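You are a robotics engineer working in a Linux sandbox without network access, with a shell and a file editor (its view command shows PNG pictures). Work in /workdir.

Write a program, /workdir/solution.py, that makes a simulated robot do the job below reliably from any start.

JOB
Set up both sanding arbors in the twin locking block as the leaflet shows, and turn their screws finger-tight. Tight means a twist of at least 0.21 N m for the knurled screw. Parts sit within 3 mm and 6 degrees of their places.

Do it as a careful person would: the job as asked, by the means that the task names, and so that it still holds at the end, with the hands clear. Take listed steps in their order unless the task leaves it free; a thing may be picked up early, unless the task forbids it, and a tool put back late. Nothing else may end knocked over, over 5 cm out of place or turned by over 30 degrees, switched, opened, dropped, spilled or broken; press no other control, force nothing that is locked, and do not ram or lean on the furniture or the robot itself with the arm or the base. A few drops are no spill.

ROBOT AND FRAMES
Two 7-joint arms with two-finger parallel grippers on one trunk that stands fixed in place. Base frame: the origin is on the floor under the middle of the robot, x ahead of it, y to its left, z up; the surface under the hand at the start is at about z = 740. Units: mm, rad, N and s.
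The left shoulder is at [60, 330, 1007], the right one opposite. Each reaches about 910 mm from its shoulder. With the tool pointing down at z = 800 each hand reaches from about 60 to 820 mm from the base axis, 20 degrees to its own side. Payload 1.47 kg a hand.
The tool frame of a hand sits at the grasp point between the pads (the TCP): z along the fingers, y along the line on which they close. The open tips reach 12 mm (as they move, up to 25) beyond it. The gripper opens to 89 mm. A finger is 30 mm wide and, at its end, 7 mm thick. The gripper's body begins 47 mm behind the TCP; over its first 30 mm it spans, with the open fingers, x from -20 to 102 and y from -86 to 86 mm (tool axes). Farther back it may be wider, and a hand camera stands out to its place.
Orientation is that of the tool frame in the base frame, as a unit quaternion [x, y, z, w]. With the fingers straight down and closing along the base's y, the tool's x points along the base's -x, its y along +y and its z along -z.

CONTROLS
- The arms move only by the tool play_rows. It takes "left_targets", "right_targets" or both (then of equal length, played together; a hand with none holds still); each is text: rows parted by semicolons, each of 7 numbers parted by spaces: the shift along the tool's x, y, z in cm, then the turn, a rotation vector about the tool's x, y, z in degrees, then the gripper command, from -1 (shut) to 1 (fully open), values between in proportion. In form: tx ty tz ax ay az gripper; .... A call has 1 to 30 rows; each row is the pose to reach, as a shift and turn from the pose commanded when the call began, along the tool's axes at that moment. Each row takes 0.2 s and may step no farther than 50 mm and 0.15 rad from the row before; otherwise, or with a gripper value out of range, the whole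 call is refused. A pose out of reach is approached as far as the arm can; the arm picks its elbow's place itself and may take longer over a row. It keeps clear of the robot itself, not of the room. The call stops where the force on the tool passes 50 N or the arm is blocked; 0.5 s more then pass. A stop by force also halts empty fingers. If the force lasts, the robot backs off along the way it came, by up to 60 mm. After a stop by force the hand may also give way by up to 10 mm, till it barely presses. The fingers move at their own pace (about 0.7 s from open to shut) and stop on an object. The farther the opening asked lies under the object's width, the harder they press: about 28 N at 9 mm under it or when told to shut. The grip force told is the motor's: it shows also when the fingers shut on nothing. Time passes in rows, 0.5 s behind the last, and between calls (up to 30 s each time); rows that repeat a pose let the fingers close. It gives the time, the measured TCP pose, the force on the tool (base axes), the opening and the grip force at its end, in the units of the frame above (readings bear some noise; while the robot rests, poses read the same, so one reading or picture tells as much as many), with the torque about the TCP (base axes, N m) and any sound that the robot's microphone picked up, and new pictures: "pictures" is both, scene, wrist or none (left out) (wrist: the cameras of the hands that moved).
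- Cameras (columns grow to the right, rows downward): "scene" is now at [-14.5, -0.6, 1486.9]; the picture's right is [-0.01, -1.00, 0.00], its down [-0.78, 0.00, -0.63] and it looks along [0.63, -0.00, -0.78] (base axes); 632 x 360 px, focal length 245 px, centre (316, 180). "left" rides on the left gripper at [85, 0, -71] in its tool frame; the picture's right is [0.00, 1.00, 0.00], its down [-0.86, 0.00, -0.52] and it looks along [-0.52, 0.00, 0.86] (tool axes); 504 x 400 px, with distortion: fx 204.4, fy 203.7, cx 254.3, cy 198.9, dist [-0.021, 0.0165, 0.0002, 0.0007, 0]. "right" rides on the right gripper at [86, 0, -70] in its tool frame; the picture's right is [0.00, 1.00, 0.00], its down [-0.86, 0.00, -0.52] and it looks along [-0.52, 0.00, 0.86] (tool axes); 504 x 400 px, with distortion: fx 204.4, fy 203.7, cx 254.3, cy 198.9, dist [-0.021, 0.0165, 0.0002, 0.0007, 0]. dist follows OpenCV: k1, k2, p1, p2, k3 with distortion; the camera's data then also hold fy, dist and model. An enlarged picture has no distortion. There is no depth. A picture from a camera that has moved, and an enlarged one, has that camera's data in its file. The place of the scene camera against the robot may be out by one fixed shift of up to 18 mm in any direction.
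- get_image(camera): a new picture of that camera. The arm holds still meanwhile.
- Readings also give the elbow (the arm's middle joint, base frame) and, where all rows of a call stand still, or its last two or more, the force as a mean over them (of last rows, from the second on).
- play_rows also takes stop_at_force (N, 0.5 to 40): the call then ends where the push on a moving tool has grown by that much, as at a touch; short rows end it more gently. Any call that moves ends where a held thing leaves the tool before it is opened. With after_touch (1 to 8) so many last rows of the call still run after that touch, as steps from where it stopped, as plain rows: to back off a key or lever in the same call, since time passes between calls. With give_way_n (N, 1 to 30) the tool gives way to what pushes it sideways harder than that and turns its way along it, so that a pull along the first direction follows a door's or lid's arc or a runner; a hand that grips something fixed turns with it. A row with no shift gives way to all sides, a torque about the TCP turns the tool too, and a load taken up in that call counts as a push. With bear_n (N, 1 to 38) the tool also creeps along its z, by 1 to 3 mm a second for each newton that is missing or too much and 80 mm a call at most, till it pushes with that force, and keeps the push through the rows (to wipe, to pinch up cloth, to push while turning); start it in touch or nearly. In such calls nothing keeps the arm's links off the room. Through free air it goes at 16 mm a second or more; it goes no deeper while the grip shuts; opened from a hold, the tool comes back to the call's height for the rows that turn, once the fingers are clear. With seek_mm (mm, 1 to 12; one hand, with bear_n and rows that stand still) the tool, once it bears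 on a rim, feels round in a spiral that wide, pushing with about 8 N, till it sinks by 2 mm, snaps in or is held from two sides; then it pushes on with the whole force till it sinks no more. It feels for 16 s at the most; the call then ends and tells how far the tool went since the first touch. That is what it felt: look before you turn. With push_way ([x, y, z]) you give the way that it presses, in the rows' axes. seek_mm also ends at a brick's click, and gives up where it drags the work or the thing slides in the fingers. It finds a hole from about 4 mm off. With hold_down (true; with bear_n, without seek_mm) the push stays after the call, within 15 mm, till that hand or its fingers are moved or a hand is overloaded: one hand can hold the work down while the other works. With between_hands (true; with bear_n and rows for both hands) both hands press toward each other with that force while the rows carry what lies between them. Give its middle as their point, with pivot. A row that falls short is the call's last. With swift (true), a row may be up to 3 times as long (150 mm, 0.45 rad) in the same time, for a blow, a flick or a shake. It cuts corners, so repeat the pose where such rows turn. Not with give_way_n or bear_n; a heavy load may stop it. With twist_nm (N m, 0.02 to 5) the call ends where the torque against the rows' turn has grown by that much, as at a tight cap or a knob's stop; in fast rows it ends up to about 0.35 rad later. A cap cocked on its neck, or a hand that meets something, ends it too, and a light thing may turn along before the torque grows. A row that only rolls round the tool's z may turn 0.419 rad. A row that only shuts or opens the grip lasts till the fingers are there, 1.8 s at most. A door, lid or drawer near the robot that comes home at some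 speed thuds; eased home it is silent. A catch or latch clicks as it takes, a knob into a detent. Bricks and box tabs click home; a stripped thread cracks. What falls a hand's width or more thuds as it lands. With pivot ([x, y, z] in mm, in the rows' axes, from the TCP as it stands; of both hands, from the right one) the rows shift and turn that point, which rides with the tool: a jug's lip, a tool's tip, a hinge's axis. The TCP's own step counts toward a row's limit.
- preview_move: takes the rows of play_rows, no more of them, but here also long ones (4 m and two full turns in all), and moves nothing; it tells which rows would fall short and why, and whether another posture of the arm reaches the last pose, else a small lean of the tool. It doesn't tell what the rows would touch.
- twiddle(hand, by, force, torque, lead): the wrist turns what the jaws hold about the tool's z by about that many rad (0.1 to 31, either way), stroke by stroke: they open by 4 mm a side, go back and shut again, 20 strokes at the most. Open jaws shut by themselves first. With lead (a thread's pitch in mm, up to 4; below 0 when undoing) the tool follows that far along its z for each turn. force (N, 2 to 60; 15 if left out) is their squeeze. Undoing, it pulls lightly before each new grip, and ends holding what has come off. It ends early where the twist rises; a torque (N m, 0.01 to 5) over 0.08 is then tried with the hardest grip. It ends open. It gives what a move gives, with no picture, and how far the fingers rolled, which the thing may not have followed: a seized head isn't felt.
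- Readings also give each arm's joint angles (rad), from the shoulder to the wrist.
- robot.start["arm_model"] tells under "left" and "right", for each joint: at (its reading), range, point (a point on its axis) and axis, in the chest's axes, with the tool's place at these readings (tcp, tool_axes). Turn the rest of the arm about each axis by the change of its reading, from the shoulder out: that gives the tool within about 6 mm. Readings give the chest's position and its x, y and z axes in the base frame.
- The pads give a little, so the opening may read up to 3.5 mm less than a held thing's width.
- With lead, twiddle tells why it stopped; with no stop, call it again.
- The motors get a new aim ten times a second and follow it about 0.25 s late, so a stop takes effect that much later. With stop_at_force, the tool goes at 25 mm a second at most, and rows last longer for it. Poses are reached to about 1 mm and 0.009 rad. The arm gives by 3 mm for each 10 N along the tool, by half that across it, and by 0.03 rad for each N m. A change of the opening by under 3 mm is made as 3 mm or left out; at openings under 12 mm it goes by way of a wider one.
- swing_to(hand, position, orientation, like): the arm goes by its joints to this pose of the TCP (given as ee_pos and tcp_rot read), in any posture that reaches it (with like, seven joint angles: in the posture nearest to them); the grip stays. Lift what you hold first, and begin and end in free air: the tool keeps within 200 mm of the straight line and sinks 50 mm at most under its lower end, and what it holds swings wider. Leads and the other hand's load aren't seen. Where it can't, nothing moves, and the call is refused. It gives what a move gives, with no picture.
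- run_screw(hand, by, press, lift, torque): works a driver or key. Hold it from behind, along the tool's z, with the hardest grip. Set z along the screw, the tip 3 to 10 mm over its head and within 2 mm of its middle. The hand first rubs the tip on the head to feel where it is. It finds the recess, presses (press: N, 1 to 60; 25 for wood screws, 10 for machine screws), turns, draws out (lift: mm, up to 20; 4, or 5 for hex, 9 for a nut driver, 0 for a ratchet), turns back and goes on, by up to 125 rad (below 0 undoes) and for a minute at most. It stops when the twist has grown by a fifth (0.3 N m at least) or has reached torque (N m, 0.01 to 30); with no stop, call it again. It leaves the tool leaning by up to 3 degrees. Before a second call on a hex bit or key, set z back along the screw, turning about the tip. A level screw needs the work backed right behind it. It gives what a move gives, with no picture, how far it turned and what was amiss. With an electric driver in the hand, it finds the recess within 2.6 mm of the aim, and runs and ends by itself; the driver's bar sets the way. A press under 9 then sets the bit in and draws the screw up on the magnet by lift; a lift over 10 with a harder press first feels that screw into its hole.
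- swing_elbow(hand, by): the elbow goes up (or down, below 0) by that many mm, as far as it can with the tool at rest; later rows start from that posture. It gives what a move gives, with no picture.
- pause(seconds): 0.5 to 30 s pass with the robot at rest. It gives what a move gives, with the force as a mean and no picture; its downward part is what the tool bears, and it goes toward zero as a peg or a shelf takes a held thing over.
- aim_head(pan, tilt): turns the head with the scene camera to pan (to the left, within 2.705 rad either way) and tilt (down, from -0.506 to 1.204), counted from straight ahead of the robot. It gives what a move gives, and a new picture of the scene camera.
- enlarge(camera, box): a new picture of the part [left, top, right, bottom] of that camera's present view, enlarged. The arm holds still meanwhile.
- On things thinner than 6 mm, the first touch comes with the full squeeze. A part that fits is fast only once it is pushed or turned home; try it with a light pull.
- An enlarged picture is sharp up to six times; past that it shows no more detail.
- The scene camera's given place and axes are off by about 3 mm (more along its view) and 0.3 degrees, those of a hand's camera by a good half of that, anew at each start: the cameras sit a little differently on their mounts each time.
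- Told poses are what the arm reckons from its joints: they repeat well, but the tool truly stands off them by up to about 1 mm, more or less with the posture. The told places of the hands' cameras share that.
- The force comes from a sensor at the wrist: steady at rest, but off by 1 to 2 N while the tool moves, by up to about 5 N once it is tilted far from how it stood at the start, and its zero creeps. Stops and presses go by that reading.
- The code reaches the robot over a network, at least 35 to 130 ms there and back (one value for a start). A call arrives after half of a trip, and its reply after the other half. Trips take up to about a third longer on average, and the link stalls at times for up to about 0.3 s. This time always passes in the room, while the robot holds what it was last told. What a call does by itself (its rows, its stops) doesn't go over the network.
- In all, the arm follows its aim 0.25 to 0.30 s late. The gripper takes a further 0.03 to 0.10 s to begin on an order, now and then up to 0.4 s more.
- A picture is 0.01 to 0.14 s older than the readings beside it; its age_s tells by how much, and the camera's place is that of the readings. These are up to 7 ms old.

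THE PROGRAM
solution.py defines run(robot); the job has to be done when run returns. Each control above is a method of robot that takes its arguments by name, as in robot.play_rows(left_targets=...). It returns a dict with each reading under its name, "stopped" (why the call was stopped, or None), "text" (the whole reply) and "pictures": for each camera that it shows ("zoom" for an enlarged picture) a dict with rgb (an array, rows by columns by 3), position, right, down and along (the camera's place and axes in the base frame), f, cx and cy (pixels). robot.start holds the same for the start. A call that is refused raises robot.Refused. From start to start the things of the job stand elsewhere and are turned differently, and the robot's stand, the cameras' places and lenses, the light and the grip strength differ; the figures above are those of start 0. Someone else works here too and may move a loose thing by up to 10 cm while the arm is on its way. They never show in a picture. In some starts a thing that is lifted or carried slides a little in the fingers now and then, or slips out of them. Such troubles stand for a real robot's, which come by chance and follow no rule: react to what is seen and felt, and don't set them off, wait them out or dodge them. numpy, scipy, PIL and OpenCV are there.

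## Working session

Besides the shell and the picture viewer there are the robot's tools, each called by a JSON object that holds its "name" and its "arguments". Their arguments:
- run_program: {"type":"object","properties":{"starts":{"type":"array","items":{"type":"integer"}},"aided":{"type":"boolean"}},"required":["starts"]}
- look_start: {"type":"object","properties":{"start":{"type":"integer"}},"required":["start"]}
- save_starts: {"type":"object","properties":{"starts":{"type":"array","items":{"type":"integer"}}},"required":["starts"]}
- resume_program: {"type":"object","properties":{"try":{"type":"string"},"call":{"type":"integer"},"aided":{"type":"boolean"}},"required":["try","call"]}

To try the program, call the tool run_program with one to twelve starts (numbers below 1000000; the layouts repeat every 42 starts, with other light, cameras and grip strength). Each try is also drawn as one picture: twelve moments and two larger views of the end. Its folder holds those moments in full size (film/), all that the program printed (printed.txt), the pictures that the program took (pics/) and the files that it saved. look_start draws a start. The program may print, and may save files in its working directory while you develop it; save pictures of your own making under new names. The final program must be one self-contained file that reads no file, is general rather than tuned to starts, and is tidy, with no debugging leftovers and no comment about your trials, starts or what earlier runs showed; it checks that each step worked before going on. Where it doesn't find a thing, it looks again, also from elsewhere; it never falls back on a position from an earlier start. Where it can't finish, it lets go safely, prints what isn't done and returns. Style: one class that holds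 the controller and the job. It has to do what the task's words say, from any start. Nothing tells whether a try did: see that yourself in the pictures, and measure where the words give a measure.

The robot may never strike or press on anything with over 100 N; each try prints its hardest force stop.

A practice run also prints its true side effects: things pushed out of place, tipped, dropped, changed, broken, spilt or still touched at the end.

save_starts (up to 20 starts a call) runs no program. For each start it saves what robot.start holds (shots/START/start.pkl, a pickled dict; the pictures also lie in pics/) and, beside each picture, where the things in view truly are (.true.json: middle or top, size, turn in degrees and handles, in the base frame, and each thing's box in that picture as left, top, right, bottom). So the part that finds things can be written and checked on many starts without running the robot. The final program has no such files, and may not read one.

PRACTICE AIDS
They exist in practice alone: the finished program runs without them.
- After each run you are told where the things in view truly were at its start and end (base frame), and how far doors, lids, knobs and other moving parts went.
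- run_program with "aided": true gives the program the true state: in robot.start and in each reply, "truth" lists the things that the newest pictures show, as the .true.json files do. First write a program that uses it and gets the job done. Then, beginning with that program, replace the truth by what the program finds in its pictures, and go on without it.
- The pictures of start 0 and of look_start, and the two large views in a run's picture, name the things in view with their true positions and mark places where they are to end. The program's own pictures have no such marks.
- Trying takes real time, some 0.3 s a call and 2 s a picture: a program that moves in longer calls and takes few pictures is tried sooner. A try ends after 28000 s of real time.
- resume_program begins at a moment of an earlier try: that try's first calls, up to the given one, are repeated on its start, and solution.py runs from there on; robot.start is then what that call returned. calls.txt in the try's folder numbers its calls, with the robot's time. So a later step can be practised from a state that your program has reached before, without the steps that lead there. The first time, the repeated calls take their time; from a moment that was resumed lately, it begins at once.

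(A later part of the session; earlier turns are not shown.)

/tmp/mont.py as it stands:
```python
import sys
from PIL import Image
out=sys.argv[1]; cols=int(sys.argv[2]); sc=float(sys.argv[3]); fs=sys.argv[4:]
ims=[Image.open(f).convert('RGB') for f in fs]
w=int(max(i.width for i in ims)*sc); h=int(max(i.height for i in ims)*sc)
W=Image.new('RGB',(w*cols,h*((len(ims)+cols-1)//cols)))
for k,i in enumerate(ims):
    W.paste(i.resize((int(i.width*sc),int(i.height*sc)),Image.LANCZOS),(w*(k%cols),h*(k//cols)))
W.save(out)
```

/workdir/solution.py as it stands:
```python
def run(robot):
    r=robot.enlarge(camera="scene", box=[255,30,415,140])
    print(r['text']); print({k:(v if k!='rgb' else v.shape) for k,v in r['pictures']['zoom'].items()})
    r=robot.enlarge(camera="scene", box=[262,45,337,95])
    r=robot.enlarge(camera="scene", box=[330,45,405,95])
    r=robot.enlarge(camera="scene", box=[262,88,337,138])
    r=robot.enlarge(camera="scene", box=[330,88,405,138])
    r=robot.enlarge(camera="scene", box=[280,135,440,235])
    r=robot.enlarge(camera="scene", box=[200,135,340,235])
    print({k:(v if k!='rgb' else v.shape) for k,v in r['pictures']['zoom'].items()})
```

```bash
cd /workdir; python3 /tmp/mont.py /tmp/m.png 1 2.5 runs/003_start4/pics/000_scene.png; python3 /tmp/mont.py /tmp/m2.png 1 1 runs/002_start4/film.png; cat runs/002_start4/calls.txt; python3 -c "
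from PIL import Image; print(Image.open('runs/002_start4/film.png').size, Image.open('runs/002_start4/film/00_0s.png').size)"
```

```text
1 0.1 s enlarge
2 0.2 s enlarge
3 0.3 s enlarge
4 0.5 s enlarge
5 0.6 s enlarge
6 0.7 s enlarge
7 0.8 s enlarge
(1280, 1000) (640, 400)
```

View /tmp/m2.png

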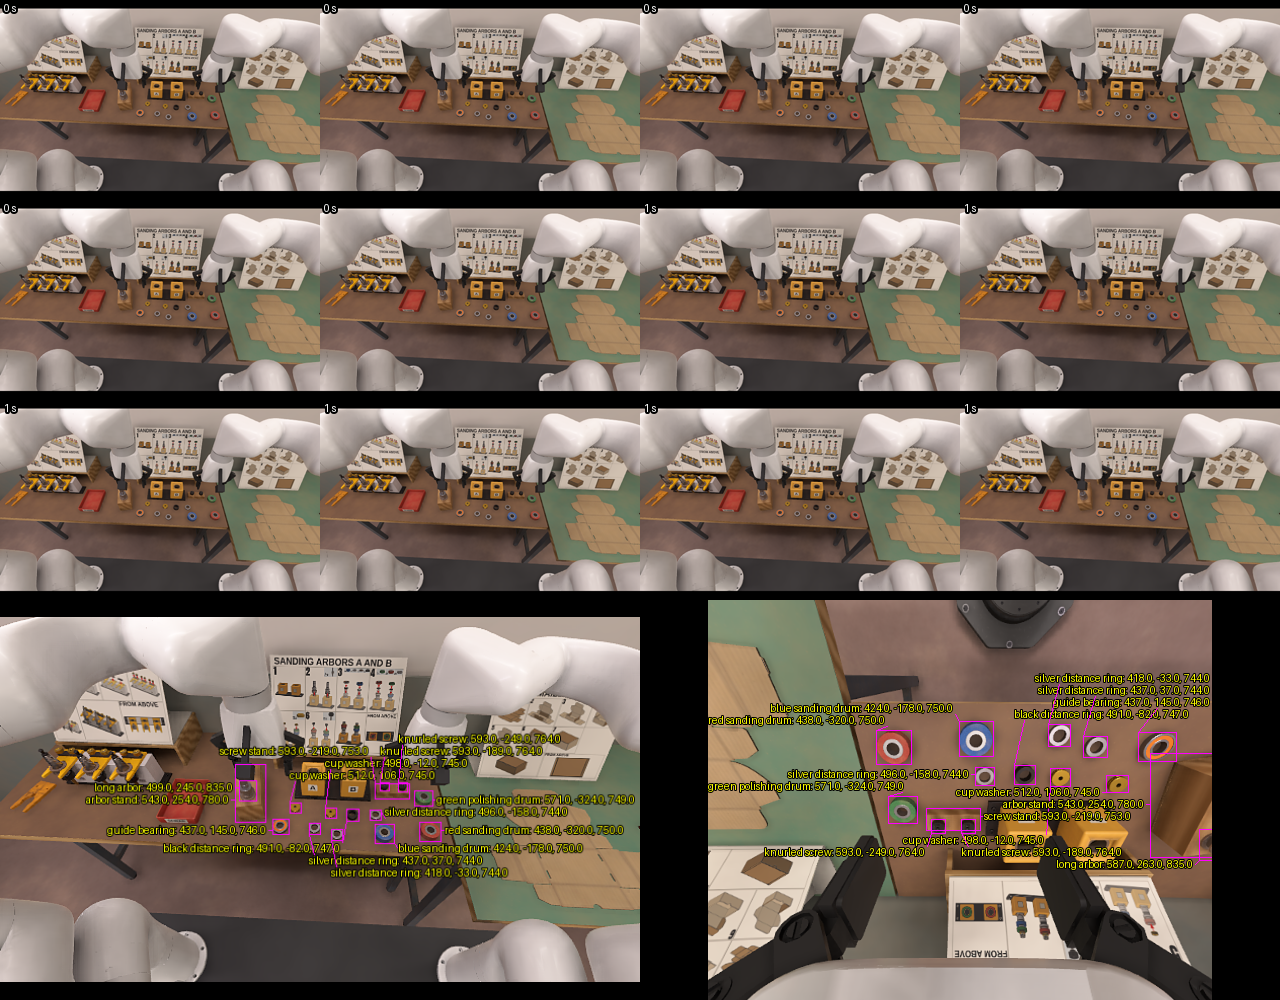

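```bash
cd /workdir; mkdir -p dev; cat > dev/base.py <<'E'
import numpy as np, cv2, json, pickle
from scipy.spatial.transform import Rotation as Rot
DOWN=np.diag([-1.,1.,-1.])
def Rz(a): return Rot.from_euler('z',a,degrees=True).as_matrix()
def Ry(a): return Rot.from_euler('y',a,degrees=True).as_matrix()
def Rx(a): return Rot.from_euler('x',a,degrees=True).as_matrix()
class B:
    def __init__(s,robot):
        s.robot=robot; s.r=robot.start; s.g={'left':1.,'right':1.}; s.n=0; s.truth={}
        s.take(robot.start)
    def take(s,r):
        if 'left_ee_pos' in r: s.r=r
        return r
    def pose(s,h):
        return np.array(s.r[h+'_ee_pos'],float),Rot.from_quat(s.r[h+'_tcp_rot']).as_matrix()
    def move(s,h,p=None,R=None,g=None,step=40.,hold=0,**kw):
        p0,R0=s.pose(h)
        p=p0 if p is None else np.array(p,float); R=R0 if R is None else R
        if g is not None: s.g[h]=g
        d=R0.T@(p-p0); w=Rot.from_matrix(R0.T@R).as_rotvec()
        n=int(max(1,np.ceil(np.linalg.norm(d)/step),np.ceil(np.linalg.norm(w)/0.14)))
        if n+hold>30:
            f=0.5
            s.move(h,p0+(p-p0)*f,R0@Rot.from_rotvec(w*f).as_matrix(),step=step,**kw)
            return s.move(h,p,R,step=step,hold=hold,**kw)
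        rows=[' '.join('%.4f'%v for v in [*(d*min(k/n,1)/10),*np.degrees(w*min(k/n,1)),s.g[h]]) for k in range(1,n+1+hold)]
        r=s.take(s.robot.play_rows(**{h+'_targets':';'.join(rows)},**kw))
        return r
    def show(s,tag,h):
        r=s.r
        print(tag,'t',r['clock'],'p',r[h+'_ee_pos'],'q',r[h+'_tcp_rot'],'F',r[h+'_ft_force'],'T',r[h+'_torque'],'w',r[h+'_grip_width'],'gf',r[h+'_gripper_force'],'stop',r['stopped'])
    def project(s,cam,P):
        v=np.array(P,float)-cam['position']
        z=v@cam['along']
        return np.array([cam['cx']+cam['f']*(v@cam['right'])/z,cam['cy']+cam['f']*(v@cam['down'])/z])
    def cam(s,h):
        p,R=s.pose(h)
        return dict(position=p+R@np.array([85,0,-71.]),right=R@np.array([0,1.,0]),down=R@np.array([-.856,0,-.517]),along=R@np.array([-.517,0,.856]),f=204.4,cx=254.3,cy=198.9)
    def zoom(s,h,P,size):
        c=s.cam(h); u,v=s.project(c,P); z=(np.array(P)-c['position'])@c['along']
        hh=max(200/6,size/2*204/z); hw=hh*504/400
        u=np.clip(u,hw,504-hw); v=np.clip(v,hh,400-hh)
        r=s.robot.enlarge(camera=h,box=[int(u-hw),int(v-hh),int(u+hw),int(v+hh)])
        return r['pictures']['zoom']
E
cat dev/base.py > solution.py; cat >> solution.py <<'E'
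def run(robot):
    b=B(robot)
    print(robot.start.keys())
    print(robot.start['truth'])
    r=b.move('right',[330,-380,1080],DOWN); b.show('r','right'); print(r['text'])
    r=b.move('left',[330,380,1080],DOWN); b.show('l','left')
    r=robot.get_image(camera='scene'); print(r.keys()); print(r['text']); print(r.get('truth'))
    c=r['pictures']['scene']
    u,v=b.project(c,[790,-10,960])
    robot.enlarge(camera='scene',box=[int(u-90),int(v-55),int(u+90),int(v+55)])
E
```

```text
(no output)
```

{"name": "run_program", "arguments": {"starts": [0,1,2,3,5,6,7,8], "aided": true}}

```text
start 0: the program ran to its end; ended at 4 s after 4 calls; force stops 0; side effects: none; picture: runs/004_start0/film.png
truly, at the start (base frame, mm): long arbor middle [568.0, 267.0, 835.0], turned -66.0 degrees; black distance ring middle [509.0, -66.0, 747.0], turned 103.0 degrees; guide bearing middle [426.0, 178.0, 746.0], turned 125.0 degrees; silver distance ring middle [481.0, -137.0, 744.0], turned 116.0 degrees; red sanding drum middle [441.0, -310.0, 750.0], turned 104.0 degrees; cup washer middle [549.0, 155.0, 745.0], turned 97.0 degrees; long arbor middle [651.0, 303.0, 835.0], turned -41.0 degrees; silver distance ring middle [466.0, 24.0, 744.0], turned 81.0 degrees; blue sanding drum middle [434.0, -205.0, 750.0], turned 88.0 degrees; silver distance ring middle [425.0, -71.0, 744.0], turned 105.0 degrees; green polishing drum middle [528.0, -259.0, 749.0], turned 85.0 degrees; cup washer middle [500.0, 94.0, 745.0], turned 95.0 degrees; knurled screw middle [644.0, -221.0, 764.0], turned 67.0 degrees; knurled screw middle [620.0, -276.0, 764.0], turned 67.0 degrees; arbor stand middle [609.0, 285.0, 780.0], turned -66.0 degrees; scrap tray middle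 [518.0, 473.0, 755.0], turned -90.0 degrees
truly, at the end (base frame, mm): long arbor middle [568.0, 267.0, 835.0], turned -66.0 degrees; black distance ring middle [509.0, -66.0, 747.0], turned 103.0 degrees; guide bearing middle [426.0, 178.0, 746.0], turned 125.0 degrees; silver distance ring middle [481.0, -137.0, 744.0], turned 116.0 degrees; red sanding drum middle [441.0, -310.0, 750.0], turned 104.0 degrees; cup washer middle [549.0, 155.0, 745.0], turned 97.0 degrees; long arbor middle [651.0, 303.0, 835.0], turned -41.0 degrees; silver distance ring middle [466.0, 24.0, 744.0], turned 81.0 degrees; blue sanding drum middle [434.0, -205.0, 750.0], turned 88.0 degrees; silver distance ring middle [425.0, -71.0, 744.0], turned 105.0 degrees; green polishing drum middle [528.0, -259.0, 749.0], turned 85.0 degrees; cup washer middle [500.0, 94.0, 745.0], turned 95.0 degrees; knurled screw middle [644.0, -221.0, 764.0], turned 67.0 degrees; knurled screw middle [620.0, -276.0, 764.0], turned 67.0 degrees; brown mailer left inner wall middle [348.0, -524.0, 741.0], turned to 0.0 degrees (shut 90.0, open 0.0); brown mailer left wall top middle [348.0, -557.0, 741.0], turned to 0.0 degrees (shut 90.0, open 0.0)
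truly, parts that move: brown mailer left inner wall turns from 90 (shut) to 0 (open) degrees: 0 at the start, 0 to 0 on the way, 0 at the end; brown mailer left wall top turns from 90 (shut) to 0 (open) degrees: 0 at the start, 0 to 0 on the way, 0 at the end
['stopped', 'text', 'taken', 'truth', 'pictures'])
taken
[{'name': 'long arbor', 'centre': [568.0, 267.0, 835.0], 'size': [47.0, 42.0, 171.0], 'yaw': -66.0, 'tilt': 0, 'foot_top_z': [750.0, 921.0]}, {'name': 'black distance ring', 'centre': [509.0, -66.0, 747.0], 'size': [36.0, 36.0, 15.0], 'yaw': 103.0, 'tilt': 0, 'foot_top_z': [740.0, 755.0]}, {'name': 'guide bearing', 'centre': [426.0, 178.0, 746.0], 'size': [50.0, 50.0, 12.0], 'yaw': 125.0, 'tilt': 0, 'foot_top_z': [740.0, 752.0]}, {'name': 'silver distance ring', 'centre': [481.0, -137.0, 744.0], 'size': [36.0, 36.0, 9.0], 'yaw': 116.0, 'tilt': 0, 'foot_top_z': [740.0, 749.0]}, {'name': 'red sanding drum', 'centre': [441.0, -310.0, 750.0], 'size': [56.0, 56.0, 20.0], 'yaw': 104.0, 'tilt': 0, 'foot_top_z': [740.0, 760.0]}, {'name': 'cup washer', 'centre': [549.0, 155.0, 745.0], 'size': [34.0, 34.0, 10.0], 'yaw': 97.0, 'tilt': 0, 'foot_top_z': [740.0, 750.0]}, {'name': 'long arbor', 'centre': [651.0, 303.0, 835.0], 'size': [47.0, 42.0, 171.0], 'yaw': -41.0, 'tilt': 0, 'foot_top_z': [750.0, 921.0]}, {'name': 'silver distance ring', 'centre': [466.0, 24.0, 744.0], 'size': [36.0, 36.0, 9.0], 'yaw': 81.0, 'tilt': 0, 'foot_top_z': [740.0, 749.0]}, {'name': 'blue sanding drum', 'centre': [434.0, -205.0, 750.0], 'size': [56.0, 56.0, 20.0], 'yaw': 88.0, 'tilt': 0, 'foot_top_z': [740.0, 760.0]}, {'name': 'silver distance ring', 'centre': [425.0, -71.0, 744.0], 'size': [36.0, 36.0, 9.0], 'yaw': 105.0, 'tilt': 0, 'foot_top_z': [740.0, 749.0]}, {'name': 'green polishing drum',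 'centre': [528.0, -259.0, 749.0], 'size': [56.0, 56.0, 18.0], 'yaw': 85.0, 'tilt': 0, 'foot_top_z': [740.0, 758.0]}, {'name': 'cup washer', 'centre': [500.0, 94.0, 745.0], 'size': [34.0, 34.0, 10.0], 'yaw': 95.0, 'tilt': 0, 'foot_top_z': [740.0, 750.0]}, {'name': 'knurled screw', 'centre': [644.0, -221.0, 764.0], 'size': [28.0, 28.0, 37.0], 'yaw': 67.0, 'tilt': 0, 'foot_top_z': [746.0, 783.0]}, {'name': 'knurled screw', 'centre': [620.0, -276.0, 764.0], 'size': [28.0, 28.0, 37.0], 'yaw': 67.0, 'tilt': 0, 'foot_top_z': [746.0, 783.0]}, {'name': 'brown mailer left inner wall', 'centre': [348.0, -524.0, 741.0], 'handles': [[348.0, -501.0, 741.0]], 'moves': 'turns', 'axis': [1.0, 0.0, 0.0], 'pivot': [348.0, -554.0, 741.0], 'now': 0.0, 'shut_open': [90.0, 0.0]}, {'name': 'brown mailer left wall top', 'centre': [348.0, -557.0, 741.0], 'moves': 'turns', 'axis': [1.0, 0.0, 0.0], 'pivot': [348.0, -561.0, 741.0], 'now': 0.0, 'shut_open': [90.0, 0.0]}]

start 1: the program ran to its end; ended at 4 s after 4 calls; force stops 0; side effects: none; picture: runs/004_start1/film.png
truly, at the start (base frame, mm): long arbor middle [485.0, 242.0, 835.0], turned -85.0 degrees; black distance ring middle [483.0, -79.0, 747.0], turned 95.0 degrees; guide bearing middle [441.0, 145.0, 746.0], turned 95.0 degrees; silver distance ring middle [423.0, -97.0, 744.0], turned 82.0 degrees; red sanding drum middle [422.0, -283.0, 750.0], turned 98.0 degrees; cup washer middle [512.0, 71.0, 745.0], turned 98.0 degrees; long arbor middle [575.0, 250.0, 835.0], turned -60.0 degrees; silver distance ring middle [559.0, 155.0, 744.0], turned 117.0 degrees; blue sanding drum middle [434.0, -170.0, 750.0], turned 72.0 degrees; silver distance ring middle [410.0, -31.0, 744.0], turned 102.0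 degrees; green polishing drum middle [518.0, -312.0, 749.0], turned 117.0 degrees; cup washer middle [488.0, -20.0, 745.0], turned 109.0 degrees; knurled screw middle [629.0, -205.0, 764.0], turned 66.0 degrees; knurled screw middle [605.0, -259.0, 764.0], turned 66.0 degrees; arbor stand middle [530.0, 246.0, 780.0], turned -85.0 degrees; scrap tray middle [518.0, 473.0, 755.0], turned -90.0 degrees
truly, at the end (base frame, mm): long arbor middle [485.0, 242.0, 835.0], turned -85.0 degrees; black distance ring middle [483.0, -79.0, 747.0], turned 95.0 degrees; guide bearing middle [441.0, 145.0, 746.0], turned 95.0 degrees; silver distance ring middle [423.0, -97.0, 744.0], turned 82.0 degrees; red sanding drum middle [422.0, -283.0, 750.0], turned 98.0 degrees; cup washer middle [512.0, 71.0, 745.0], turned 98.0 degrees; long arbor middle [575.0, 250.0, 835.0], turned -60.0 degrees; silver distance ring middle [559.0, 155.0, 744.0], turned 117.0 degrees; blue sanding drum middle [434.0, -170.0, 750.0], turned 72.0 degrees; silver distance ring middle [410.0, -31.0, 744.0], turned 102.0 degrees; green polishing drum middle [518.0, -312.0, 749.0], turned 117.0 degrees; cup washer middle [488.0, -20.0, 745.0], turned 109.0 degrees; knurled screw middle [629.0, -205.0, 764.0], turned 66.0 degrees; knurled screw middle [605.0, -259.0, 764.0], turned 66.0 degrees; brown mailer left inner wall middle [348.0, -524.0, 741.0], turned to 0.0 degrees (shut 90.0, open 0.0); brown mailer left wall top middle [348.0, -557.0, 741.0], turned to 0.0 degrees (shut 90.0, open 0.0)
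truly, parts that move: brown mailer left inner wall turns from 90 (shut) to 0 (open) degrees: 0 at the start, 0 to 0 on the way, 0 at the end; brown mailer left wall top turns from 90 (shut) to 0 (open) degrees: 0 at the start, 0 to 0 on the way, 0 at the end
(['stopped', 'text', 'taken', 'truth', 'pictures'])
taken
[{'name': 'long arbor', 'centre': [485.0, 242.0, 835.0], 'size': [47.0, 42.0, 171.0], 'yaw': -85.0, 'tilt': 0, 'foot_top_z': [750.0, 921.0]}, {'name': 'black distance ring', 'centre': [483.0, -79.0, 747.0], 'size': [36.0, 36.0, 15.0], 'yaw': 95.0, 'tilt': 0, 'foot_top_z': [740.0, 755.0]}, {'name': 'guide bearing', 'centre': [441.0, 145.0, 746.0], 'size': [50.0, 50.0, 12.0], 'yaw': 95.0, 'tilt': 0, 'foot_top_z': [740.0, 752.0]}, {'name': 'silver distance ring', 'centre': [423.0, -97.0, 744.0], 'size': [36.0, 36.0, 9.0], 'yaw': 82.0, 'tilt': 0, 'foot_top_z': [740.0, 749.0]}, {'name': 'red sanding drum', 'centre': [422.0, -283.0, 750.0], 'size': [56.0, 56.0, 20.0], 'yaw': 98.0, 'tilt': 0, 'foot_top_z': [740.0, 760.0]}, {'name': 'cup washer', 'centre': [512.0, 71.0, 745.0], 'size': [34.0, 34.0, 10.0], 'yaw': 98.0, 'tilt': 0, 'foot_top_z': [740.0, 750.0]}, {'name': 'long arbor', 'centre': [575.0, 250.0, 835.0], 'size': [47.0, 42.0, 171.0], 'yaw': -60.0, 'tilt': 0, 'foot_top_z': [750.0, 921.0]}, {'name': 'silver distance ring', 'centre': [559.0, 155.0, 744.0], 'size': [36.0, 36.0, 9.0], 'yaw': 117.0, 'tilt': 0, 'foot_top_z': [740.0, 749.0]}, {'name': 'blue sanding drum', 'centre': [434.0, -170.0, 750.0], 'size': [56.0, 56.0, 20.0], 'yaw': 72.0, 'tilt': 0, 'foot_top_z': [740.0, 760.0]}, {'name': 'silver distance ring', 'centre': [410.0, -31.0, 744.0], 'size': [36.0, 36.0, 9.0], 'yaw': 102.0, 'tilt': 0, 'foot_top_z': [740.0, 749.0]}, {'name': 'green polishing drum',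 'centre': [518.0, -312.0, 749.0], 'size': [56.0, 56.0, 18.0], 'yaw': 117.0, 'tilt': 0, 'foot_top_z': [740.0, 758.0]}, {'name': 'cup washer', 'centre': [488.0, -20.0, 745.0], 'size': [34.0, 34.0, 10.0], 'yaw': 109.0, 'tilt': 0, 'foot_top_z': [740.0, 750.0]}, {'name': 'knurled screw', 'centre': [629.0, -205.0, 764.0], 'size': [28.0, 28.0, 37.0], 'yaw': 66.0, 'tilt': 0, 'foot_top_z': [746.0, 783.0]}, {'name': 'knurled screw', 'centre': [605.0, -259.0, 764.0], 'size': [28.0, 28.0, 37.0], 'yaw': 66.0, 'tilt': 0, 'foot_top_z': [746.0, 783.0]}, {'name': 'brown mailer left inner wall', 'centre': [348.0, -524.0, 741.0], 'handles': [[348.0, -501.0, 741.0]], 'moves': 'turns', 'axis': [1.0, 0.0, 0.0], 'pivot': [348.0, -554.0, 741.0], 'now': 0.0, 'shut_open': [90.0, 0.0]}, {'name': 'brown mailer left wall top', 'centre': [348.0, -557.0, 741.0], 'moves': 'turns', 'axis': [1.0, 0.0, 0.0], 'pivot': [348.0, -561.0, 741.0], 'now': 0.0, 'shut_open': [90.0, 0.0]}]

start 2: the program ran to its end; ended at 4 s after 4 calls; force stops 0; side effects: none; picture: runs/004_start2/film.png
truly, at the start (base frame, mm): long arbor middle [436.0, 242.0, 835.0], turned -84.0 degrees; black distance ring middle [510.0, -71.0, 747.0], turned 78.0 degrees; guide bearing middle [436.0, 104.0, 746.0], turned 105.0 degrees; silver distance ring middle [494.0, -143.0, 744.0], turned 96.0 degrees; red sanding drum middle [446.0, -325.0, 750.0], turned 118.0 degrees; cup washer middle [520.0, 127.0, 745.0], turned 126.0 degrees; long arbor middle [525.0, 252.0, 835.0], turned -59.0 degrees; silver distance ring middle [418.0, 22.0, 744.0], turned 118.0 degrees; blue sanding drum middle [428.0, -221.0, 750.0], turned 81.0 degrees; silver distance ring middle [419.0, -117.0, 744.0], turned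 107.0 degrees; green polishing drum middle [545.0, -281.0, 749.0], turned 84.0 degrees; cup washer middle [485.0, 34.0, 745.0], turned 89.0 degrees; knurled screw middle [625.0, -253.0, 764.0], turned 88.0 degrees; knurled screw middle [623.0, -313.0, 764.0], turned 88.0 degrees; arbor stand middle [480.0, 247.0, 780.0], turned -84.0 degrees; screw stand middle [624.0, -283.0, 753.0], turned -92.0 degrees
truly, at the end (base frame, mm): long arbor middle [436.0, 242.0, 835.0], turned -84.0 degrees; black distance ring middle [510.0, -71.0, 747.0], turned 78.0 degrees; guide bearing middle [436.0, 104.0, 746.0], turned 105.0 degrees; silver distance ring middle [494.0, -143.0, 744.0], turned 96.0 degrees; red sanding drum middle [446.0, -325.0, 750.0], turned 118.0 degrees; cup washer middle [520.0, 127.0, 745.0], turned 126.0 degrees; long arbor middle [525.0, 252.0, 835.0], turned -59.0 degrees; silver distance ring middle [418.0, 22.0, 744.0], turned 118.0 degrees; blue sanding drum middle [428.0, -221.0, 750.0], turned 81.0 degrees; silver distance ring middle [419.0, -117.0, 744.0], turned 107.0 degrees; green polishing drum middle [545.0, -281.0, 749.0], turned 84.0 degrees; cup washer middle [485.0, 34.0, 745.0], turned 89.0 degrees; knurled screw middle [625.0, -253.0, 764.0], turned 88.0 degrees; knurled screw middle [623.0, -313.0, 764.0], turned 88.0 degrees; arbor stand middle [480.0, 247.0, 780.0], turned -84.0 degrees; brown mailer left inner wall middle [348.0, -524.0, 741.0], turned to 0.0 degrees (shut 90.0, open 0.0)
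truly, parts that move: brown mailer left inner wall turns from 90 (shut) to 0 (open) degrees: 0 at the start, 0 to 0 on the way, 0 at the end
 0.0, 0.0] w 88.9 gf 0.0 stop None
dict_keys(['stopped', 'text', 'taken', 'truth', 'pictures'])
taken
[{'name': 'long arbor', 'centre': [436.0, 242.0, 835.0], 'size': [47.0, 42.0, 171.0], 'yaw': -84.0, 'tilt': 0, 'foot_top_z': [750.0, 921.0]}, {'name': 'black distance ring', 'centre': [510.0, -71.0, 747.0], 'size': [36.0, 36.0, 15.0], 'yaw': 78.0, 'tilt': 0, 'foot_top_z': [740.0, 755.0]}, {'name': 'guide bearing', 'centre': [436.0, 104.0, 746.0], 'size': [50.0, 50.0, 12.0], 'yaw': 105.0, 'tilt': 0, 'foot_top_z': [740.0, 752.0]}, {'name': 'silver distance ring', 'centre': [494.0, -143.0, 744.0], 'size': [36.0, 36.0, 9.0], 'yaw': 96.0, 'tilt': 0, 'foot_top_z': [740.0, 749.0]}, {'name': 'red sanding drum', 'centre': [446.0, -325.0, 750.0], 'size': [56.0, 56.0, 20.0], 'yaw': 118.0, 'tilt': 0, 'foot_top_z': [740.0, 760.0]}, {'name': 'cup washer', 'centre': [520.0, 127.0, 745.0], 'size': [34.0, 34.0, 10.0], 'yaw': 126.0, 'tilt': 0, 'foot_top_z': [740.0, 750.0]}, {'name': 'long arbor', 'centre': [525.0, 252.0, 835.0], 'size': [47.0, 42.0, 171.0], 'yaw': -59.0, 'tilt': 0, 'foot_top_z': [750.0, 921.0]}, {'name': 'silver distance ring', 'centre': [418.0, 22.0, 744.0], 'size': [36.0, 36.0, 9.0], 'yaw': 118.0, 'tilt': 0, 'foot_top_z': [740.0, 749.0]}, {'name': 'blue sanding drum', 'centre': [428.0, -221.0, 750.0], 'size': [56.0, 56.0, 20.0], 'yaw': 81.0, 'tilt': 0, 'foot_top_z': [740.0, 760.0]}, {'name': 'silver distance ring', 'centre': [419.0, -117.0, 744.0], 'size': [36.0, 36.0, 9.0], 'yaw': 107.0, 'tilt': 0, 'foot_top_z': [740.0, 749.0]}, {'name': 'green polishing drum', 'centre': [545.0, -281.0, 749.0], 'size': [56.0, 56.0, 18.0], 'yaw':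 84.0, 'tilt': 0, 'foot_top_z': [740.0, 758.0]}, {'name': 'cup washer', 'centre': [485.0, 34.0, 745.0], 'size': [34.0, 34.0, 10.0], 'yaw': 89.0, 'tilt': 0, 'foot_top_z': [740.0, 750.0]}, {'name': 'knurled screw', 'centre': [625.0, -253.0, 764.0], 'size': [28.0, 28.0, 37.0], 'yaw': 88.0, 'tilt': 0, 'foot_top_z': [746.0, 783.0]}, {'name': 'knurled screw', 'centre': [623.0, -313.0, 764.0], 'size': [28.0, 28.0, 37.0], 'yaw': 88.0, 'tilt': 0, 'foot_top_z': [746.0, 783.0]}, {'name': 'arbor stand', 'centre': [480.0, 247.0, 780.0], 'size': [80.0, 170.0, 80.0], 'yaw': -84.0, 'tilt': 0, 'foot_top_z': [740.0, 820.0]}, {'name': 'brown mailer left inner wall', 'centre': [348.0, -524.0, 741.0], 'handles': [[348.0, -501.0, 741.0]], 'moves': 'turns', 'axis': [1.0, 0.0, 0.0], 'pivot': [348.0, -554.0, 741.0], 'now': 0.0, 'shut_open': [90.0, 0.0]}]

start 3: the program ran to its end; ended at 4 s after 4 calls; force stops 0; side effects: none; picture: runs/004_start3/film.png
truly, at the start (base frame, mm): long arbor middle [470.0, 241.0, 835.0], turned -91.0 degrees; black distance ring middle [500.0, -76.0, 747.0], turned 114.0 degrees; guide bearing middle [443.0, 109.0, 746.0], turned 103.0 degrees; silver distance ring middle [543.0, -190.0, 744.0], turned 95.0 degrees; red sanding drum middle [448.0, -292.0, 750.0], turned 88.0 degrees; cup washer middle [619.0, 155.0, 745.0], turned 110.0 degrees; long arbor middle [560.0, 239.0, 835.0], turned -66.0 degrees; silver distance ring middle [409.0, 30.0, 744.0], turned 105.0 degrees; blue sanding drum middle [424.0, -138.0, 750.0], turned 92.0 degrees; silver distance ring middle [402.0, -70.0, 744.0], turned 89.0 degrees; green polishing drum middle [541.0, -285.0, 749.0], turned 108.0 degrees; cup washer middle [498.0, 31.0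, 745.0], turned 60.0 degrees; knurled screw middle [642.0, -198.0, 764.0], turned 79.0 degrees; knurled screw middle [630.0, -257.0, 764.0], turned 79.0 degrees; arbor stand middle [515.0, 240.0, 780.0], turned -91.0 degrees; screw stand middle [636.0, -227.0, 753.0], turned -101.0 degrees
truly, at the end (base frame, mm): long arbor middle [470.0, 241.0, 835.0], turned -91.0 degrees; black distance ring middle [500.0, -76.0, 747.0], turned 114.0 degrees; guide bearing middle [443.0, 109.0, 746.0], turned 103.0 degrees; silver distance ring middle [543.0, -190.0, 744.0], turned 95.0 degrees; red sanding drum middle [448.0, -292.0, 750.0], turned 88.0 degrees; cup washer middle [619.0, 155.0, 745.0], turned 110.0 degrees; long arbor middle [560.0, 239.0, 835.0], turned -66.0 degrees; silver distance ring middle [409.0, 30.0, 744.0], turned 105.0 degrees; blue sanding drum middle [424.0, -138.0, 750.0], turned 92.0 degrees; silver distance ring middle [402.0, -70.0, 744.0], turned 89.0 degrees; green polishing drum middle [541.0, -285.0, 749.0], turned 108.0 degrees; cup washer middle [498.0, 31.0, 745.0], turned 60.0 degrees; knurled screw middle [642.0, -198.0, 764.0], turned 79.0 degrees; knurled screw middle [630.0, -257.0, 764.0], turned 79.0 degrees; brown mailer left inner wall middle [348.0, -524.0, 741.0], turned to 0.0 degrees (shut 90.0, open 0.0); arbor stand middle [515.0, 240.0, 780.0], turned -91.0 degrees
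truly, parts that move: brown mailer left inner wall turns from 90 (shut) to 0 (open) degrees: 0 at the start, 0 to 0 on the way, 0 at the end
.01, -0.01] w 88.8 gf 0.1 stop None
dict_keys(['stopped', 'text', 'taken', 'truth', 'pictures'])
taken
[{'name': 'long arbor', 'centre': [470.0, 241.0, 835.0], 'size': [47.0, 42.0, 171.0], 'yaw': -91.0, 'tilt': 0, 'foot_top_z': [750.0, 921.0]}, {'name': 'black distance ring', 'centre': [500.0, -76.0, 747.0], 'size': [36.0, 36.0, 15.0], 'yaw': 114.0, 'tilt': 0, 'foot_top_z': [740.0, 755.0]}, {'name': 'guide bearing', 'centre': [443.0, 109.0, 746.0], 'size': [50.0, 50.0, 12.0], 'yaw': 103.0, 'tilt': 0, 'foot_top_z': [740.0, 752.0]}, {'name': 'silver distance ring', 'centre': [543.0, -190.0, 744.0], 'size': [36.0, 36.0, 9.0], 'yaw': 95.0, 'tilt': 0, 'foot_top_z': [740.0, 749.0]}, {'name': 'red sanding drum', 'centre': [448.0, -292.0, 750.0], 'size': [56.0, 56.0, 20.0], 'yaw': 88.0, 'tilt': 0, 'foot_top_z': [740.0, 760.0]}, {'name': 'cup washer', 'centre': [619.0, 155.0, 745.0], 'size': [34.0, 34.0, 10.0], 'yaw': 110.0, 'tilt': 0, 'foot_top_z': [740.0, 750.0]}, {'name': 'long arbor', 'centre': [560.0, 239.0, 835.0], 'size': [47.0, 42.0, 171.0], 'yaw': -66.0, 'tilt': 0, 'foot_top_z': [750.0, 921.0]}, {'name': 'silver distance ring', 'centre': [409.0, 30.0, 744.0], 'size': [36.0, 36.0, 9.0], 'yaw': 105.0, 'tilt': 0, 'foot_top_z': [740.0, 749.0]}, {'name': 'blue sanding drum', 'centre': [424.0, -138.0, 750.0], 'size': [56.0, 56.0, 20.0], 'yaw': 92.0, 'tilt': 0, 'foot_top_z': [740.0, 760.0]}, {'name': 'silver distance ring', 'centre': [402.0, -70.0, 744.0], 'size': [36.0, 36.0, 9.0], 'yaw': 89.0, 'tilt': 0, 'foot_top_z': [740.0, 749.0]}, {'name': 'green polishing drum', 'centre': [541.0, -285.0, 749.0], 'size': [56.0, 56.0, 18.0], 'yaw':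 108.0, 'tilt': 0, 'foot_top_z': [740.0, 758.0]}, {'name': 'cup washer', 'centre': [498.0, 31.0, 745.0], 'size': [34.0, 34.0, 10.0], 'yaw': 60.0, 'tilt': 0, 'foot_top_z': [740.0, 750.0]}, {'name': 'knurled screw', 'centre': [642.0, -198.0, 764.0], 'size': [28.0, 28.0, 37.0], 'yaw': 79.0, 'tilt': 0, 'foot_top_z': [746.0, 783.0]}, {'name': 'knurled screw', 'centre': [630.0, -257.0, 764.0], 'size': [28.0, 28.0, 37.0], 'yaw': 79.0, 'tilt': 0, 'foot_top_z': [746.0, 783.0]}, {'name': 'brown mailer left inner wall', 'centre': [348.0, -524.0, 741.0], 'handles': [[348.0, -501.0, 741.0]], 'moves': 'turns', 'axis': [1.0, 0.0, 0.0], 'pivot': [348.0, -554.0, 741.0], 'now': 0.0, 'shut_open': [90.0, 0.0]}, {'name': 'arbor stand', 'centre': [515.0, 240.0, 780.0], 'size': [80.0, 170.0, 80.0], 'yaw': -91.0, 'tilt': 0, 'foot_top_z': [740.0, 820.0]}]

start 5: the program ran to its end; ended at 4 s after 4 calls; force stops 0; side effects: none; picture: runs/004_start5/film.png
truly, at the start (base frame, mm): long arbor middle [441.0, 265.0, 835.0], turned -77.0 degrees; black distance ring middle [499.0, -58.0, 747.0], turned 68.0 degrees; guide bearing middle [521.0, 169.0, 746.0], turned 106.0 degrees; silver distance ring middle [438.0, -115.0, 744.0], turned 83.0 degrees; red sanding drum middle [433.0, -316.0, 750.0], turned 86.0 degrees; cup washer middle [510.0, 89.0, 745.0], turned 87.0 degrees; long arbor middle [528.0, 285.0, 835.0], turned -52.0 degrees; silver distance ring middle [425.0, 22.0, 744.0], turned 87.0 degrees; blue sanding drum middle [434.0, -190.0, 750.0], turned 91.0 degrees; silver distance ring middle [410.0, -57.0, 744.0], turned 76.0 degrees; green polishing drum middle [522.0, -217.0, 749.0], turned 120.0 degrees; cup washer middle [482.0, 0.0, 745.0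], turned 81.0 degrees; knurled screw middle [631.0, -266.0, 764.0], turned 108.0 degrees; knurled screw middle [649.0, -323.0, 764.0], turned 108.0 degrees; arbor stand middle [484.0, 275.0, 780.0], turned -77.0 degrees; screw stand middle [640.0, -295.0, 753.0], turned -72.0 degrees
truly, at the end (base frame, mm): long arbor middle [441.0, 265.0, 835.0], turned -77.0 degrees; black distance ring middle [499.0, -58.0, 747.0], turned 68.0 degrees; guide bearing middle [521.0, 169.0, 746.0], turned 106.0 degrees; silver distance ring middle [438.0, -115.0, 744.0], turned 83.0 degrees; red sanding drum middle [433.0, -316.0, 750.0], turned 86.0 degrees; cup washer middle [510.0, 89.0, 745.0], turned 87.0 degrees; long arbor middle [528.0, 285.0, 835.0], turned -52.0 degrees; silver distance ring middle [425.0, 22.0, 744.0], turned 87.0 degrees; blue sanding drum middle [434.0, -190.0, 750.0], turned 91.0 degrees; silver distance ring middle [410.0, -57.0, 744.0], turned 76.0 degrees; green polishing drum middle [522.0, -217.0, 749.0], turned 120.0 degrees; cup washer middle [482.0, 0.0, 745.0], turned 81.0 degrees; knurled screw middle [631.0, -266.0, 764.0], turned 108.0 degrees; knurled screw middle [649.0, -323.0, 764.0], turned 108.0 degrees; arbor stand middle [484.0, 275.0, 780.0], turned -77.0 degrees; brown mailer left inner wall middle [348.0, -524.0, 741.0], turned to 0.0 degrees (shut 90.0, open 0.0)
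truly, parts that move: brown mailer left inner wall turns from 90 (shut) to 0 (open) degrees: 0 at the start, 0 to 0 on the way, 0 at the end
, 0.04, -0.01] w 88.7 gf 0.1 stop None
dict_keys(['stopped', 'text', 'taken', 'truth', 'pictures'])
taken
[{'name': 'long arbor', 'centre': [441.0, 265.0, 835.0], 'size': [47.0, 42.0, 171.0], 'yaw': -77.0, 'tilt': 0, 'foot_top_z': [750.0, 921.0]}, {'name': 'black distance ring', 'centre': [499.0, -58.0, 747.0], 'size': [36.0, 36.0, 15.0], 'yaw': 68.0, 'tilt': 0, 'foot_top_z': [740.0, 755.0]}, {'name': 'guide bearing', 'centre': [521.0, 169.0, 746.0], 'size': [50.0, 50.0, 12.0], 'yaw': 106.0, 'tilt': 0, 'foot_top_z': [740.0, 752.0]}, {'name': 'silver distance ring', 'centre': [438.0, -115.0, 744.0], 'size': [36.0, 36.0, 9.0], 'yaw': 83.0, 'tilt': 0, 'foot_top_z': [740.0, 749.0]}, {'name': 'red sanding drum', 'centre': [433.0, -316.0, 750.0], 'size': [56.0, 56.0, 20.0], 'yaw': 86.0, 'tilt': 0, 'foot_top_z': [740.0, 760.0]}, {'name': 'cup washer', 'centre': [510.0, 89.0, 745.0], 'size': [34.0, 34.0, 10.0], 'yaw': 87.0, 'tilt': 0, 'foot_top_z': [740.0, 750.0]}, {'name': 'long arbor', 'centre': [528.0, 285.0, 835.0], 'size': [47.0, 42.0, 171.0], 'yaw': -52.0, 'tilt': 0, 'foot_top_z': [750.0, 921.0]}, {'name': 'silver distance ring', 'centre': [425.0, 22.0, 744.0], 'size': [36.0, 36.0, 9.0], 'yaw': 87.0, 'tilt': 0, 'foot_top_z': [740.0, 749.0]}, {'name': 'blue sanding drum', 'centre': [434.0, -190.0, 750.0], 'size': [56.0, 56.0, 20.0], 'yaw': 91.0, 'tilt': 0, 'foot_top_z': [740.0, 760.0]}, {'name': 'silver distance ring', 'centre': [410.0, -57.0, 744.0], 'size': [36.0, 36.0, 9.0], 'yaw': 76.0, 'tilt': 0, 'foot_top_z': [740.0, 749.0]}, {'name': 'green polishing drum', 'centre': [522.0, -217.0, 749.0], 'size': [56.0, 56.0, 18.0], 'yaw': 120.0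, 'tilt': 0, 'foot_top_z': [740.0, 758.0]}, {'name': 'cup washer', 'centre': [482.0, 0.0, 745.0], 'size': [34.0, 34.0, 10.0], 'yaw': 81.0, 'tilt': 0, 'foot_top_z': [740.0, 750.0]}, {'name': 'knurled screw', 'centre': [631.0, -266.0, 764.0], 'size': [28.0, 28.0, 37.0], 'yaw': 108.0, 'tilt': 0, 'foot_top_z': [746.0, 783.0]}, {'name': 'knurled screw', 'centre': [649.0, -323.0, 764.0], 'size': [28.0, 28.0, 37.0], 'yaw': 108.0, 'tilt': 0, 'foot_top_z': [746.0, 783.0]}, {'name': 'arbor stand', 'centre': [484.0, 275.0, 780.0], 'size': [80.0, 170.0, 80.0], 'yaw': -77.0, 'tilt': 0, 'foot_top_z': [740.0, 820.0]}, {'name': 'brown mailer left inner wall', 'centre': [348.0, -524.0, 741.0], 'handles': [[348.0, -501.0, 741.0]], 'moves': 'turns', 'axis': [1.0, 0.0, 0.0], 'pivot': [348.0, -554.0, 741.0], 'now': 0.0, 'shut_open': [90.0, 0.0]}]

start 6: the program ran to its end; ended at 4 s after 4 calls; force stops 0; side effects: none; picture: runs/004_start6/film.png
truly, at the start (base frame, mm): long arbor middle [480.0, 250.0, 835.0], turned -63.0 degrees; black distance ring middle [489.0, -64.0, 747.0], turned 87.0 degrees; guide bearing middle [426.0, 148.0, 746.0], turned 85.0 degrees; silver distance ring middle [494.0, -136.0, 744.0], turned 75.0 degrees; red sanding drum middle [509.0, -342.0, 750.0], turned 89.0 degrees; cup washer middle [490.0, 78.0, 745.0], turned 117.0 degrees; long arbor middle [560.0, 290.0, 835.0], turned -38.0 degrees; silver distance ring middle [418.0, 36.0, 744.0], turned 107.0 degrees; blue sanding drum middle [432.0, -209.0, 750.0], turned 71.0 degrees; silver distance ring middle [428.0, -79.0, 744.0], turned 76.0 degrees; green polishing drum middle [527.0, -235.0, 749.0], turned 96.0 degrees; cup washer middle [509.0, -7.0, 745.0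], turned 92.0 degrees; knurled screw middle [614.0, -211.0, 764.0], turned 94.0 degrees; knurled screw middle [618.0, -271.0, 764.0], turned 94.0 degrees; arbor stand middle [520.0, 270.0, 780.0], turned -63.0 degrees; screw stand middle [616.0, -241.0, 753.0], turned -86.0 degrees
truly, at the end (base frame, mm): long arbor middle [480.0, 250.0, 835.0], turned -63.0 degrees; black distance ring middle [489.0, -64.0, 747.0], turned 87.0 degrees; guide bearing middle [426.0, 148.0, 746.0], turned 85.0 degrees; silver distance ring middle [494.0, -136.0, 744.0], turned 75.0 degrees; red sanding drum middle [509.0, -342.0, 750.0], turned 89.0 degrees; cup washer middle [490.0, 78.0, 745.0], turned 117.0 degrees; long arbor middle [560.0, 290.0, 835.0], turned -38.0 degrees; silver distance ring middle [418.0, 36.0, 744.0], turned 107.0 degrees; blue sanding drum middle [432.0, -209.0, 750.0], turned 71.0 degrees; silver distance ring middle [428.0, -79.0, 744.0], turned 76.0 degrees; green polishing drum middle [527.0, -235.0, 749.0], turned 96.0 degrees; cup washer middle [509.0, -7.0, 745.0], turned 92.0 degrees; knurled screw middle [614.0, -211.0, 764.0], turned 94.0 degrees; knurled screw middle [618.0, -271.0, 764.0], turned 94.0 degrees; brown mailer left inner wall middle [348.0, -524.0, 741.0], turned to 0.0 degrees (shut 90.0, open 0.0); arbor stand middle [520.0, 270.0, 780.0], turned -63.0 degrees
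truly, parts that move: brown mailer left inner wall turns from 90 (shut) to 0 (open) degrees: 0 at the start, 0 to 0 on the way, 0 at the end
0.02, 0.0, 0.0] w 89.0 gf 0.0 stop None
dict_keys(['stopped', 'text', 'taken', 'truth', 'pictures'])
taken
[{'name': 'long arbor', 'centre': [480.0, 250.0, 835.0], 'size': [47.0, 42.0, 171.0], 'yaw': -63.0, 'tilt': 0, 'foot_top_z': [750.0, 921.0]}, {'name': 'black distance ring', 'centre': [489.0, -64.0, 747.0], 'size': [36.0, 36.0, 15.0], 'yaw': 87.0, 'tilt': 0, 'foot_top_z': [740.0, 755.0]}, {'name': 'guide bearing', 'centre': [426.0, 148.0, 746.0], 'size': [50.0, 50.0, 12.0], 'yaw': 85.0, 'tilt': 0, 'foot_top_z': [740.0, 752.0]}, {'name': 'silver distance ring', 'centre': [494.0, -136.0, 744.0], 'size': [36.0, 36.0, 9.0], 'yaw': 75.0, 'tilt': 0, 'foot_top_z': [740.0, 749.0]}, {'name': 'red sanding drum', 'centre': [509.0, -342.0, 750.0], 'size': [56.0, 56.0, 20.0], 'yaw': 89.0, 'tilt': 0, 'foot_top_z': [740.0, 760.0]}, {'name': 'cup washer', 'centre': [490.0, 78.0, 745.0], 'size': [34.0, 34.0, 10.0], 'yaw': 117.0, 'tilt': 0, 'foot_top_z': [740.0, 750.0]}, {'name': 'long arbor', 'centre': [560.0, 290.0, 835.0], 'size': [47.0, 42.0, 171.0], 'yaw': -38.0, 'tilt': 0, 'foot_top_z': [750.0, 921.0]}, {'name': 'silver distance ring', 'centre': [418.0, 36.0, 744.0], 'size': [36.0, 36.0, 9.0], 'yaw': 107.0, 'tilt': 0, 'foot_top_z': [740.0, 749.0]}, {'name': 'blue sanding drum', 'centre': [432.0, -209.0, 750.0], 'size': [56.0, 56.0, 20.0], 'yaw': 71.0, 'tilt': 0, 'foot_top_z': [740.0, 760.0]}, {'name': 'silver distance ring', 'centre': [428.0, -79.0, 744.0], 'size': [36.0, 36.0, 9.0], 'yaw': 76.0, 'tilt': 0, 'foot_top_z': [740.0, 749.0]}, {'name': 'green polishing drum', 'centre': [527.0, -235.0, 749.0], 'size': [56.0, 56.0, 18.0], 'yaw':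 96.0, 'tilt': 0, 'foot_top_z': [740.0, 758.0]}, {'name': 'cup washer', 'centre': [509.0, -7.0, 745.0], 'size': [34.0, 34.0, 10.0], 'yaw': 92.0, 'tilt': 0, 'foot_top_z': [740.0, 750.0]}, {'name': 'knurled screw', 'centre': [614.0, -211.0, 764.0], 'size': [28.0, 28.0, 37.0], 'yaw': 94.0, 'tilt': 0, 'foot_top_z': [746.0, 783.0]}, {'name': 'knurled screw', 'centre': [618.0, -271.0, 764.0], 'size': [28.0, 28.0, 37.0], 'yaw': 94.0, 'tilt': 0, 'foot_top_z': [746.0, 783.0]}, {'name': 'brown mailer left inner wall', 'centre': [348.0, -524.0, 741.0], 'handles': [[348.0, -501.0, 741.0]], 'moves': 'turns', 'axis': [1.0, 0.0, 0.0], 'pivot': [348.0, -554.0, 741.0], 'now': 0.0, 'shut_open': [90.0, 0.0]}, {'name': 'arbor stand', 'centre': [520.0, 270.0, 780.0], 'size': [80.0, 170.0, 80.0], 'yaw': -63.0, 'tilt': 0, 'foot_top_z': [740.0, 820.0]}]

start 7: the program ran to its end; ended at 5 s after 4 calls; force stops 0; side effects: none; picture: runs/004_start7/film.png
truly, at the start (base frame, mm): long arbor middle [495.0, 251.0, 835.0], turned -63.0 degrees; black distance ring middle [499.0, -53.0, 747.0], turned 119.0 degrees; guide bearing middle [444.0, 127.0, 746.0], turned 66.0 degrees; silver distance ring middle [534.0, -203.0, 744.0], turned 103.0 degrees; red sanding drum middle [423.0, -319.0, 750.0], turned 97.0 degrees; cup washer middle [530.0, 159.0, 745.0], turned 102.0 degrees; long arbor middle [575.0, 292.0, 835.0], turned -38.0 degrees; silver distance ring middle [420.0, 15.0, 744.0], turned 80.0 degrees; blue sanding drum middle [448.0, -216.0, 750.0], turned 81.0 degrees; silver distance ring middle [476.0, -115.0, 744.0], turned 78.0 degrees; green polishing drum middle [521.0, -315.0, 749.0], turned 85.0 degrees; cup washer middle [486.0, 23.0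, 745.0], turned 89.0 degrees; knurled screw middle [613.0, -228.0, 764.0], turned 107.0 degrees; knurled screw middle [631.0, -285.0, 764.0], turned 107.0 degrees; arbor stand middle [535.0, 272.0, 780.0], turned -63.0 degrees; screw stand middle [622.0, -256.0, 753.0], turned -73.0 degrees
truly, at the end (base frame, mm): long arbor middle [495.0, 251.0, 835.0], turned -63.0 degrees; black distance ring middle [499.0, -53.0, 747.0], turned 119.0 degrees; guide bearing middle [444.0, 127.0, 746.0], turned 66.0 degrees; silver distance ring middle [534.0, -203.0, 744.0], turned 103.0 degrees; red sanding drum middle [423.0, -319.0, 750.0], turned 97.0 degrees; cup washer middle [530.0, 159.0, 745.0], turned 102.0 degrees; long arbor middle [575.0, 292.0, 835.0], turned -38.0 degrees; silver distance ring middle [420.0, 15.0, 744.0], turned 80.0 degrees; blue sanding drum middle [448.0, -216.0, 750.0], turned 81.0 degrees; silver distance ring middle [476.0, -115.0, 744.0], turned 78.0 degrees; green polishing drum middle [521.0, -315.0, 749.0], turned 85.0 degrees; cup washer middle [486.0, 23.0, 745.0], turned 89.0 degrees; knurled screw middle [613.0, -228.0, 764.0], turned 107.0 degrees; knurled screw middle [631.0, -285.0, 764.0], turned 107.0 degrees; brown mailer left inner wall middle [348.0, -524.0, 741.0], turned to 0.0 degrees (shut 90.0, open 0.0); arbor stand middle [535.0, 272.0, 780.0], turned -63.0 degrees
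truly, parts that move: brown mailer left inner wall turns from 90 (shut) to 0 (open) degrees: 0 at the start, 0 to 0 on the way, 0 at the end
06, -0.01] w 88.8 gf 0.2 stop None
dict_keys(['stopped', 'text', 'taken', 'truth', 'pictures'])
taken
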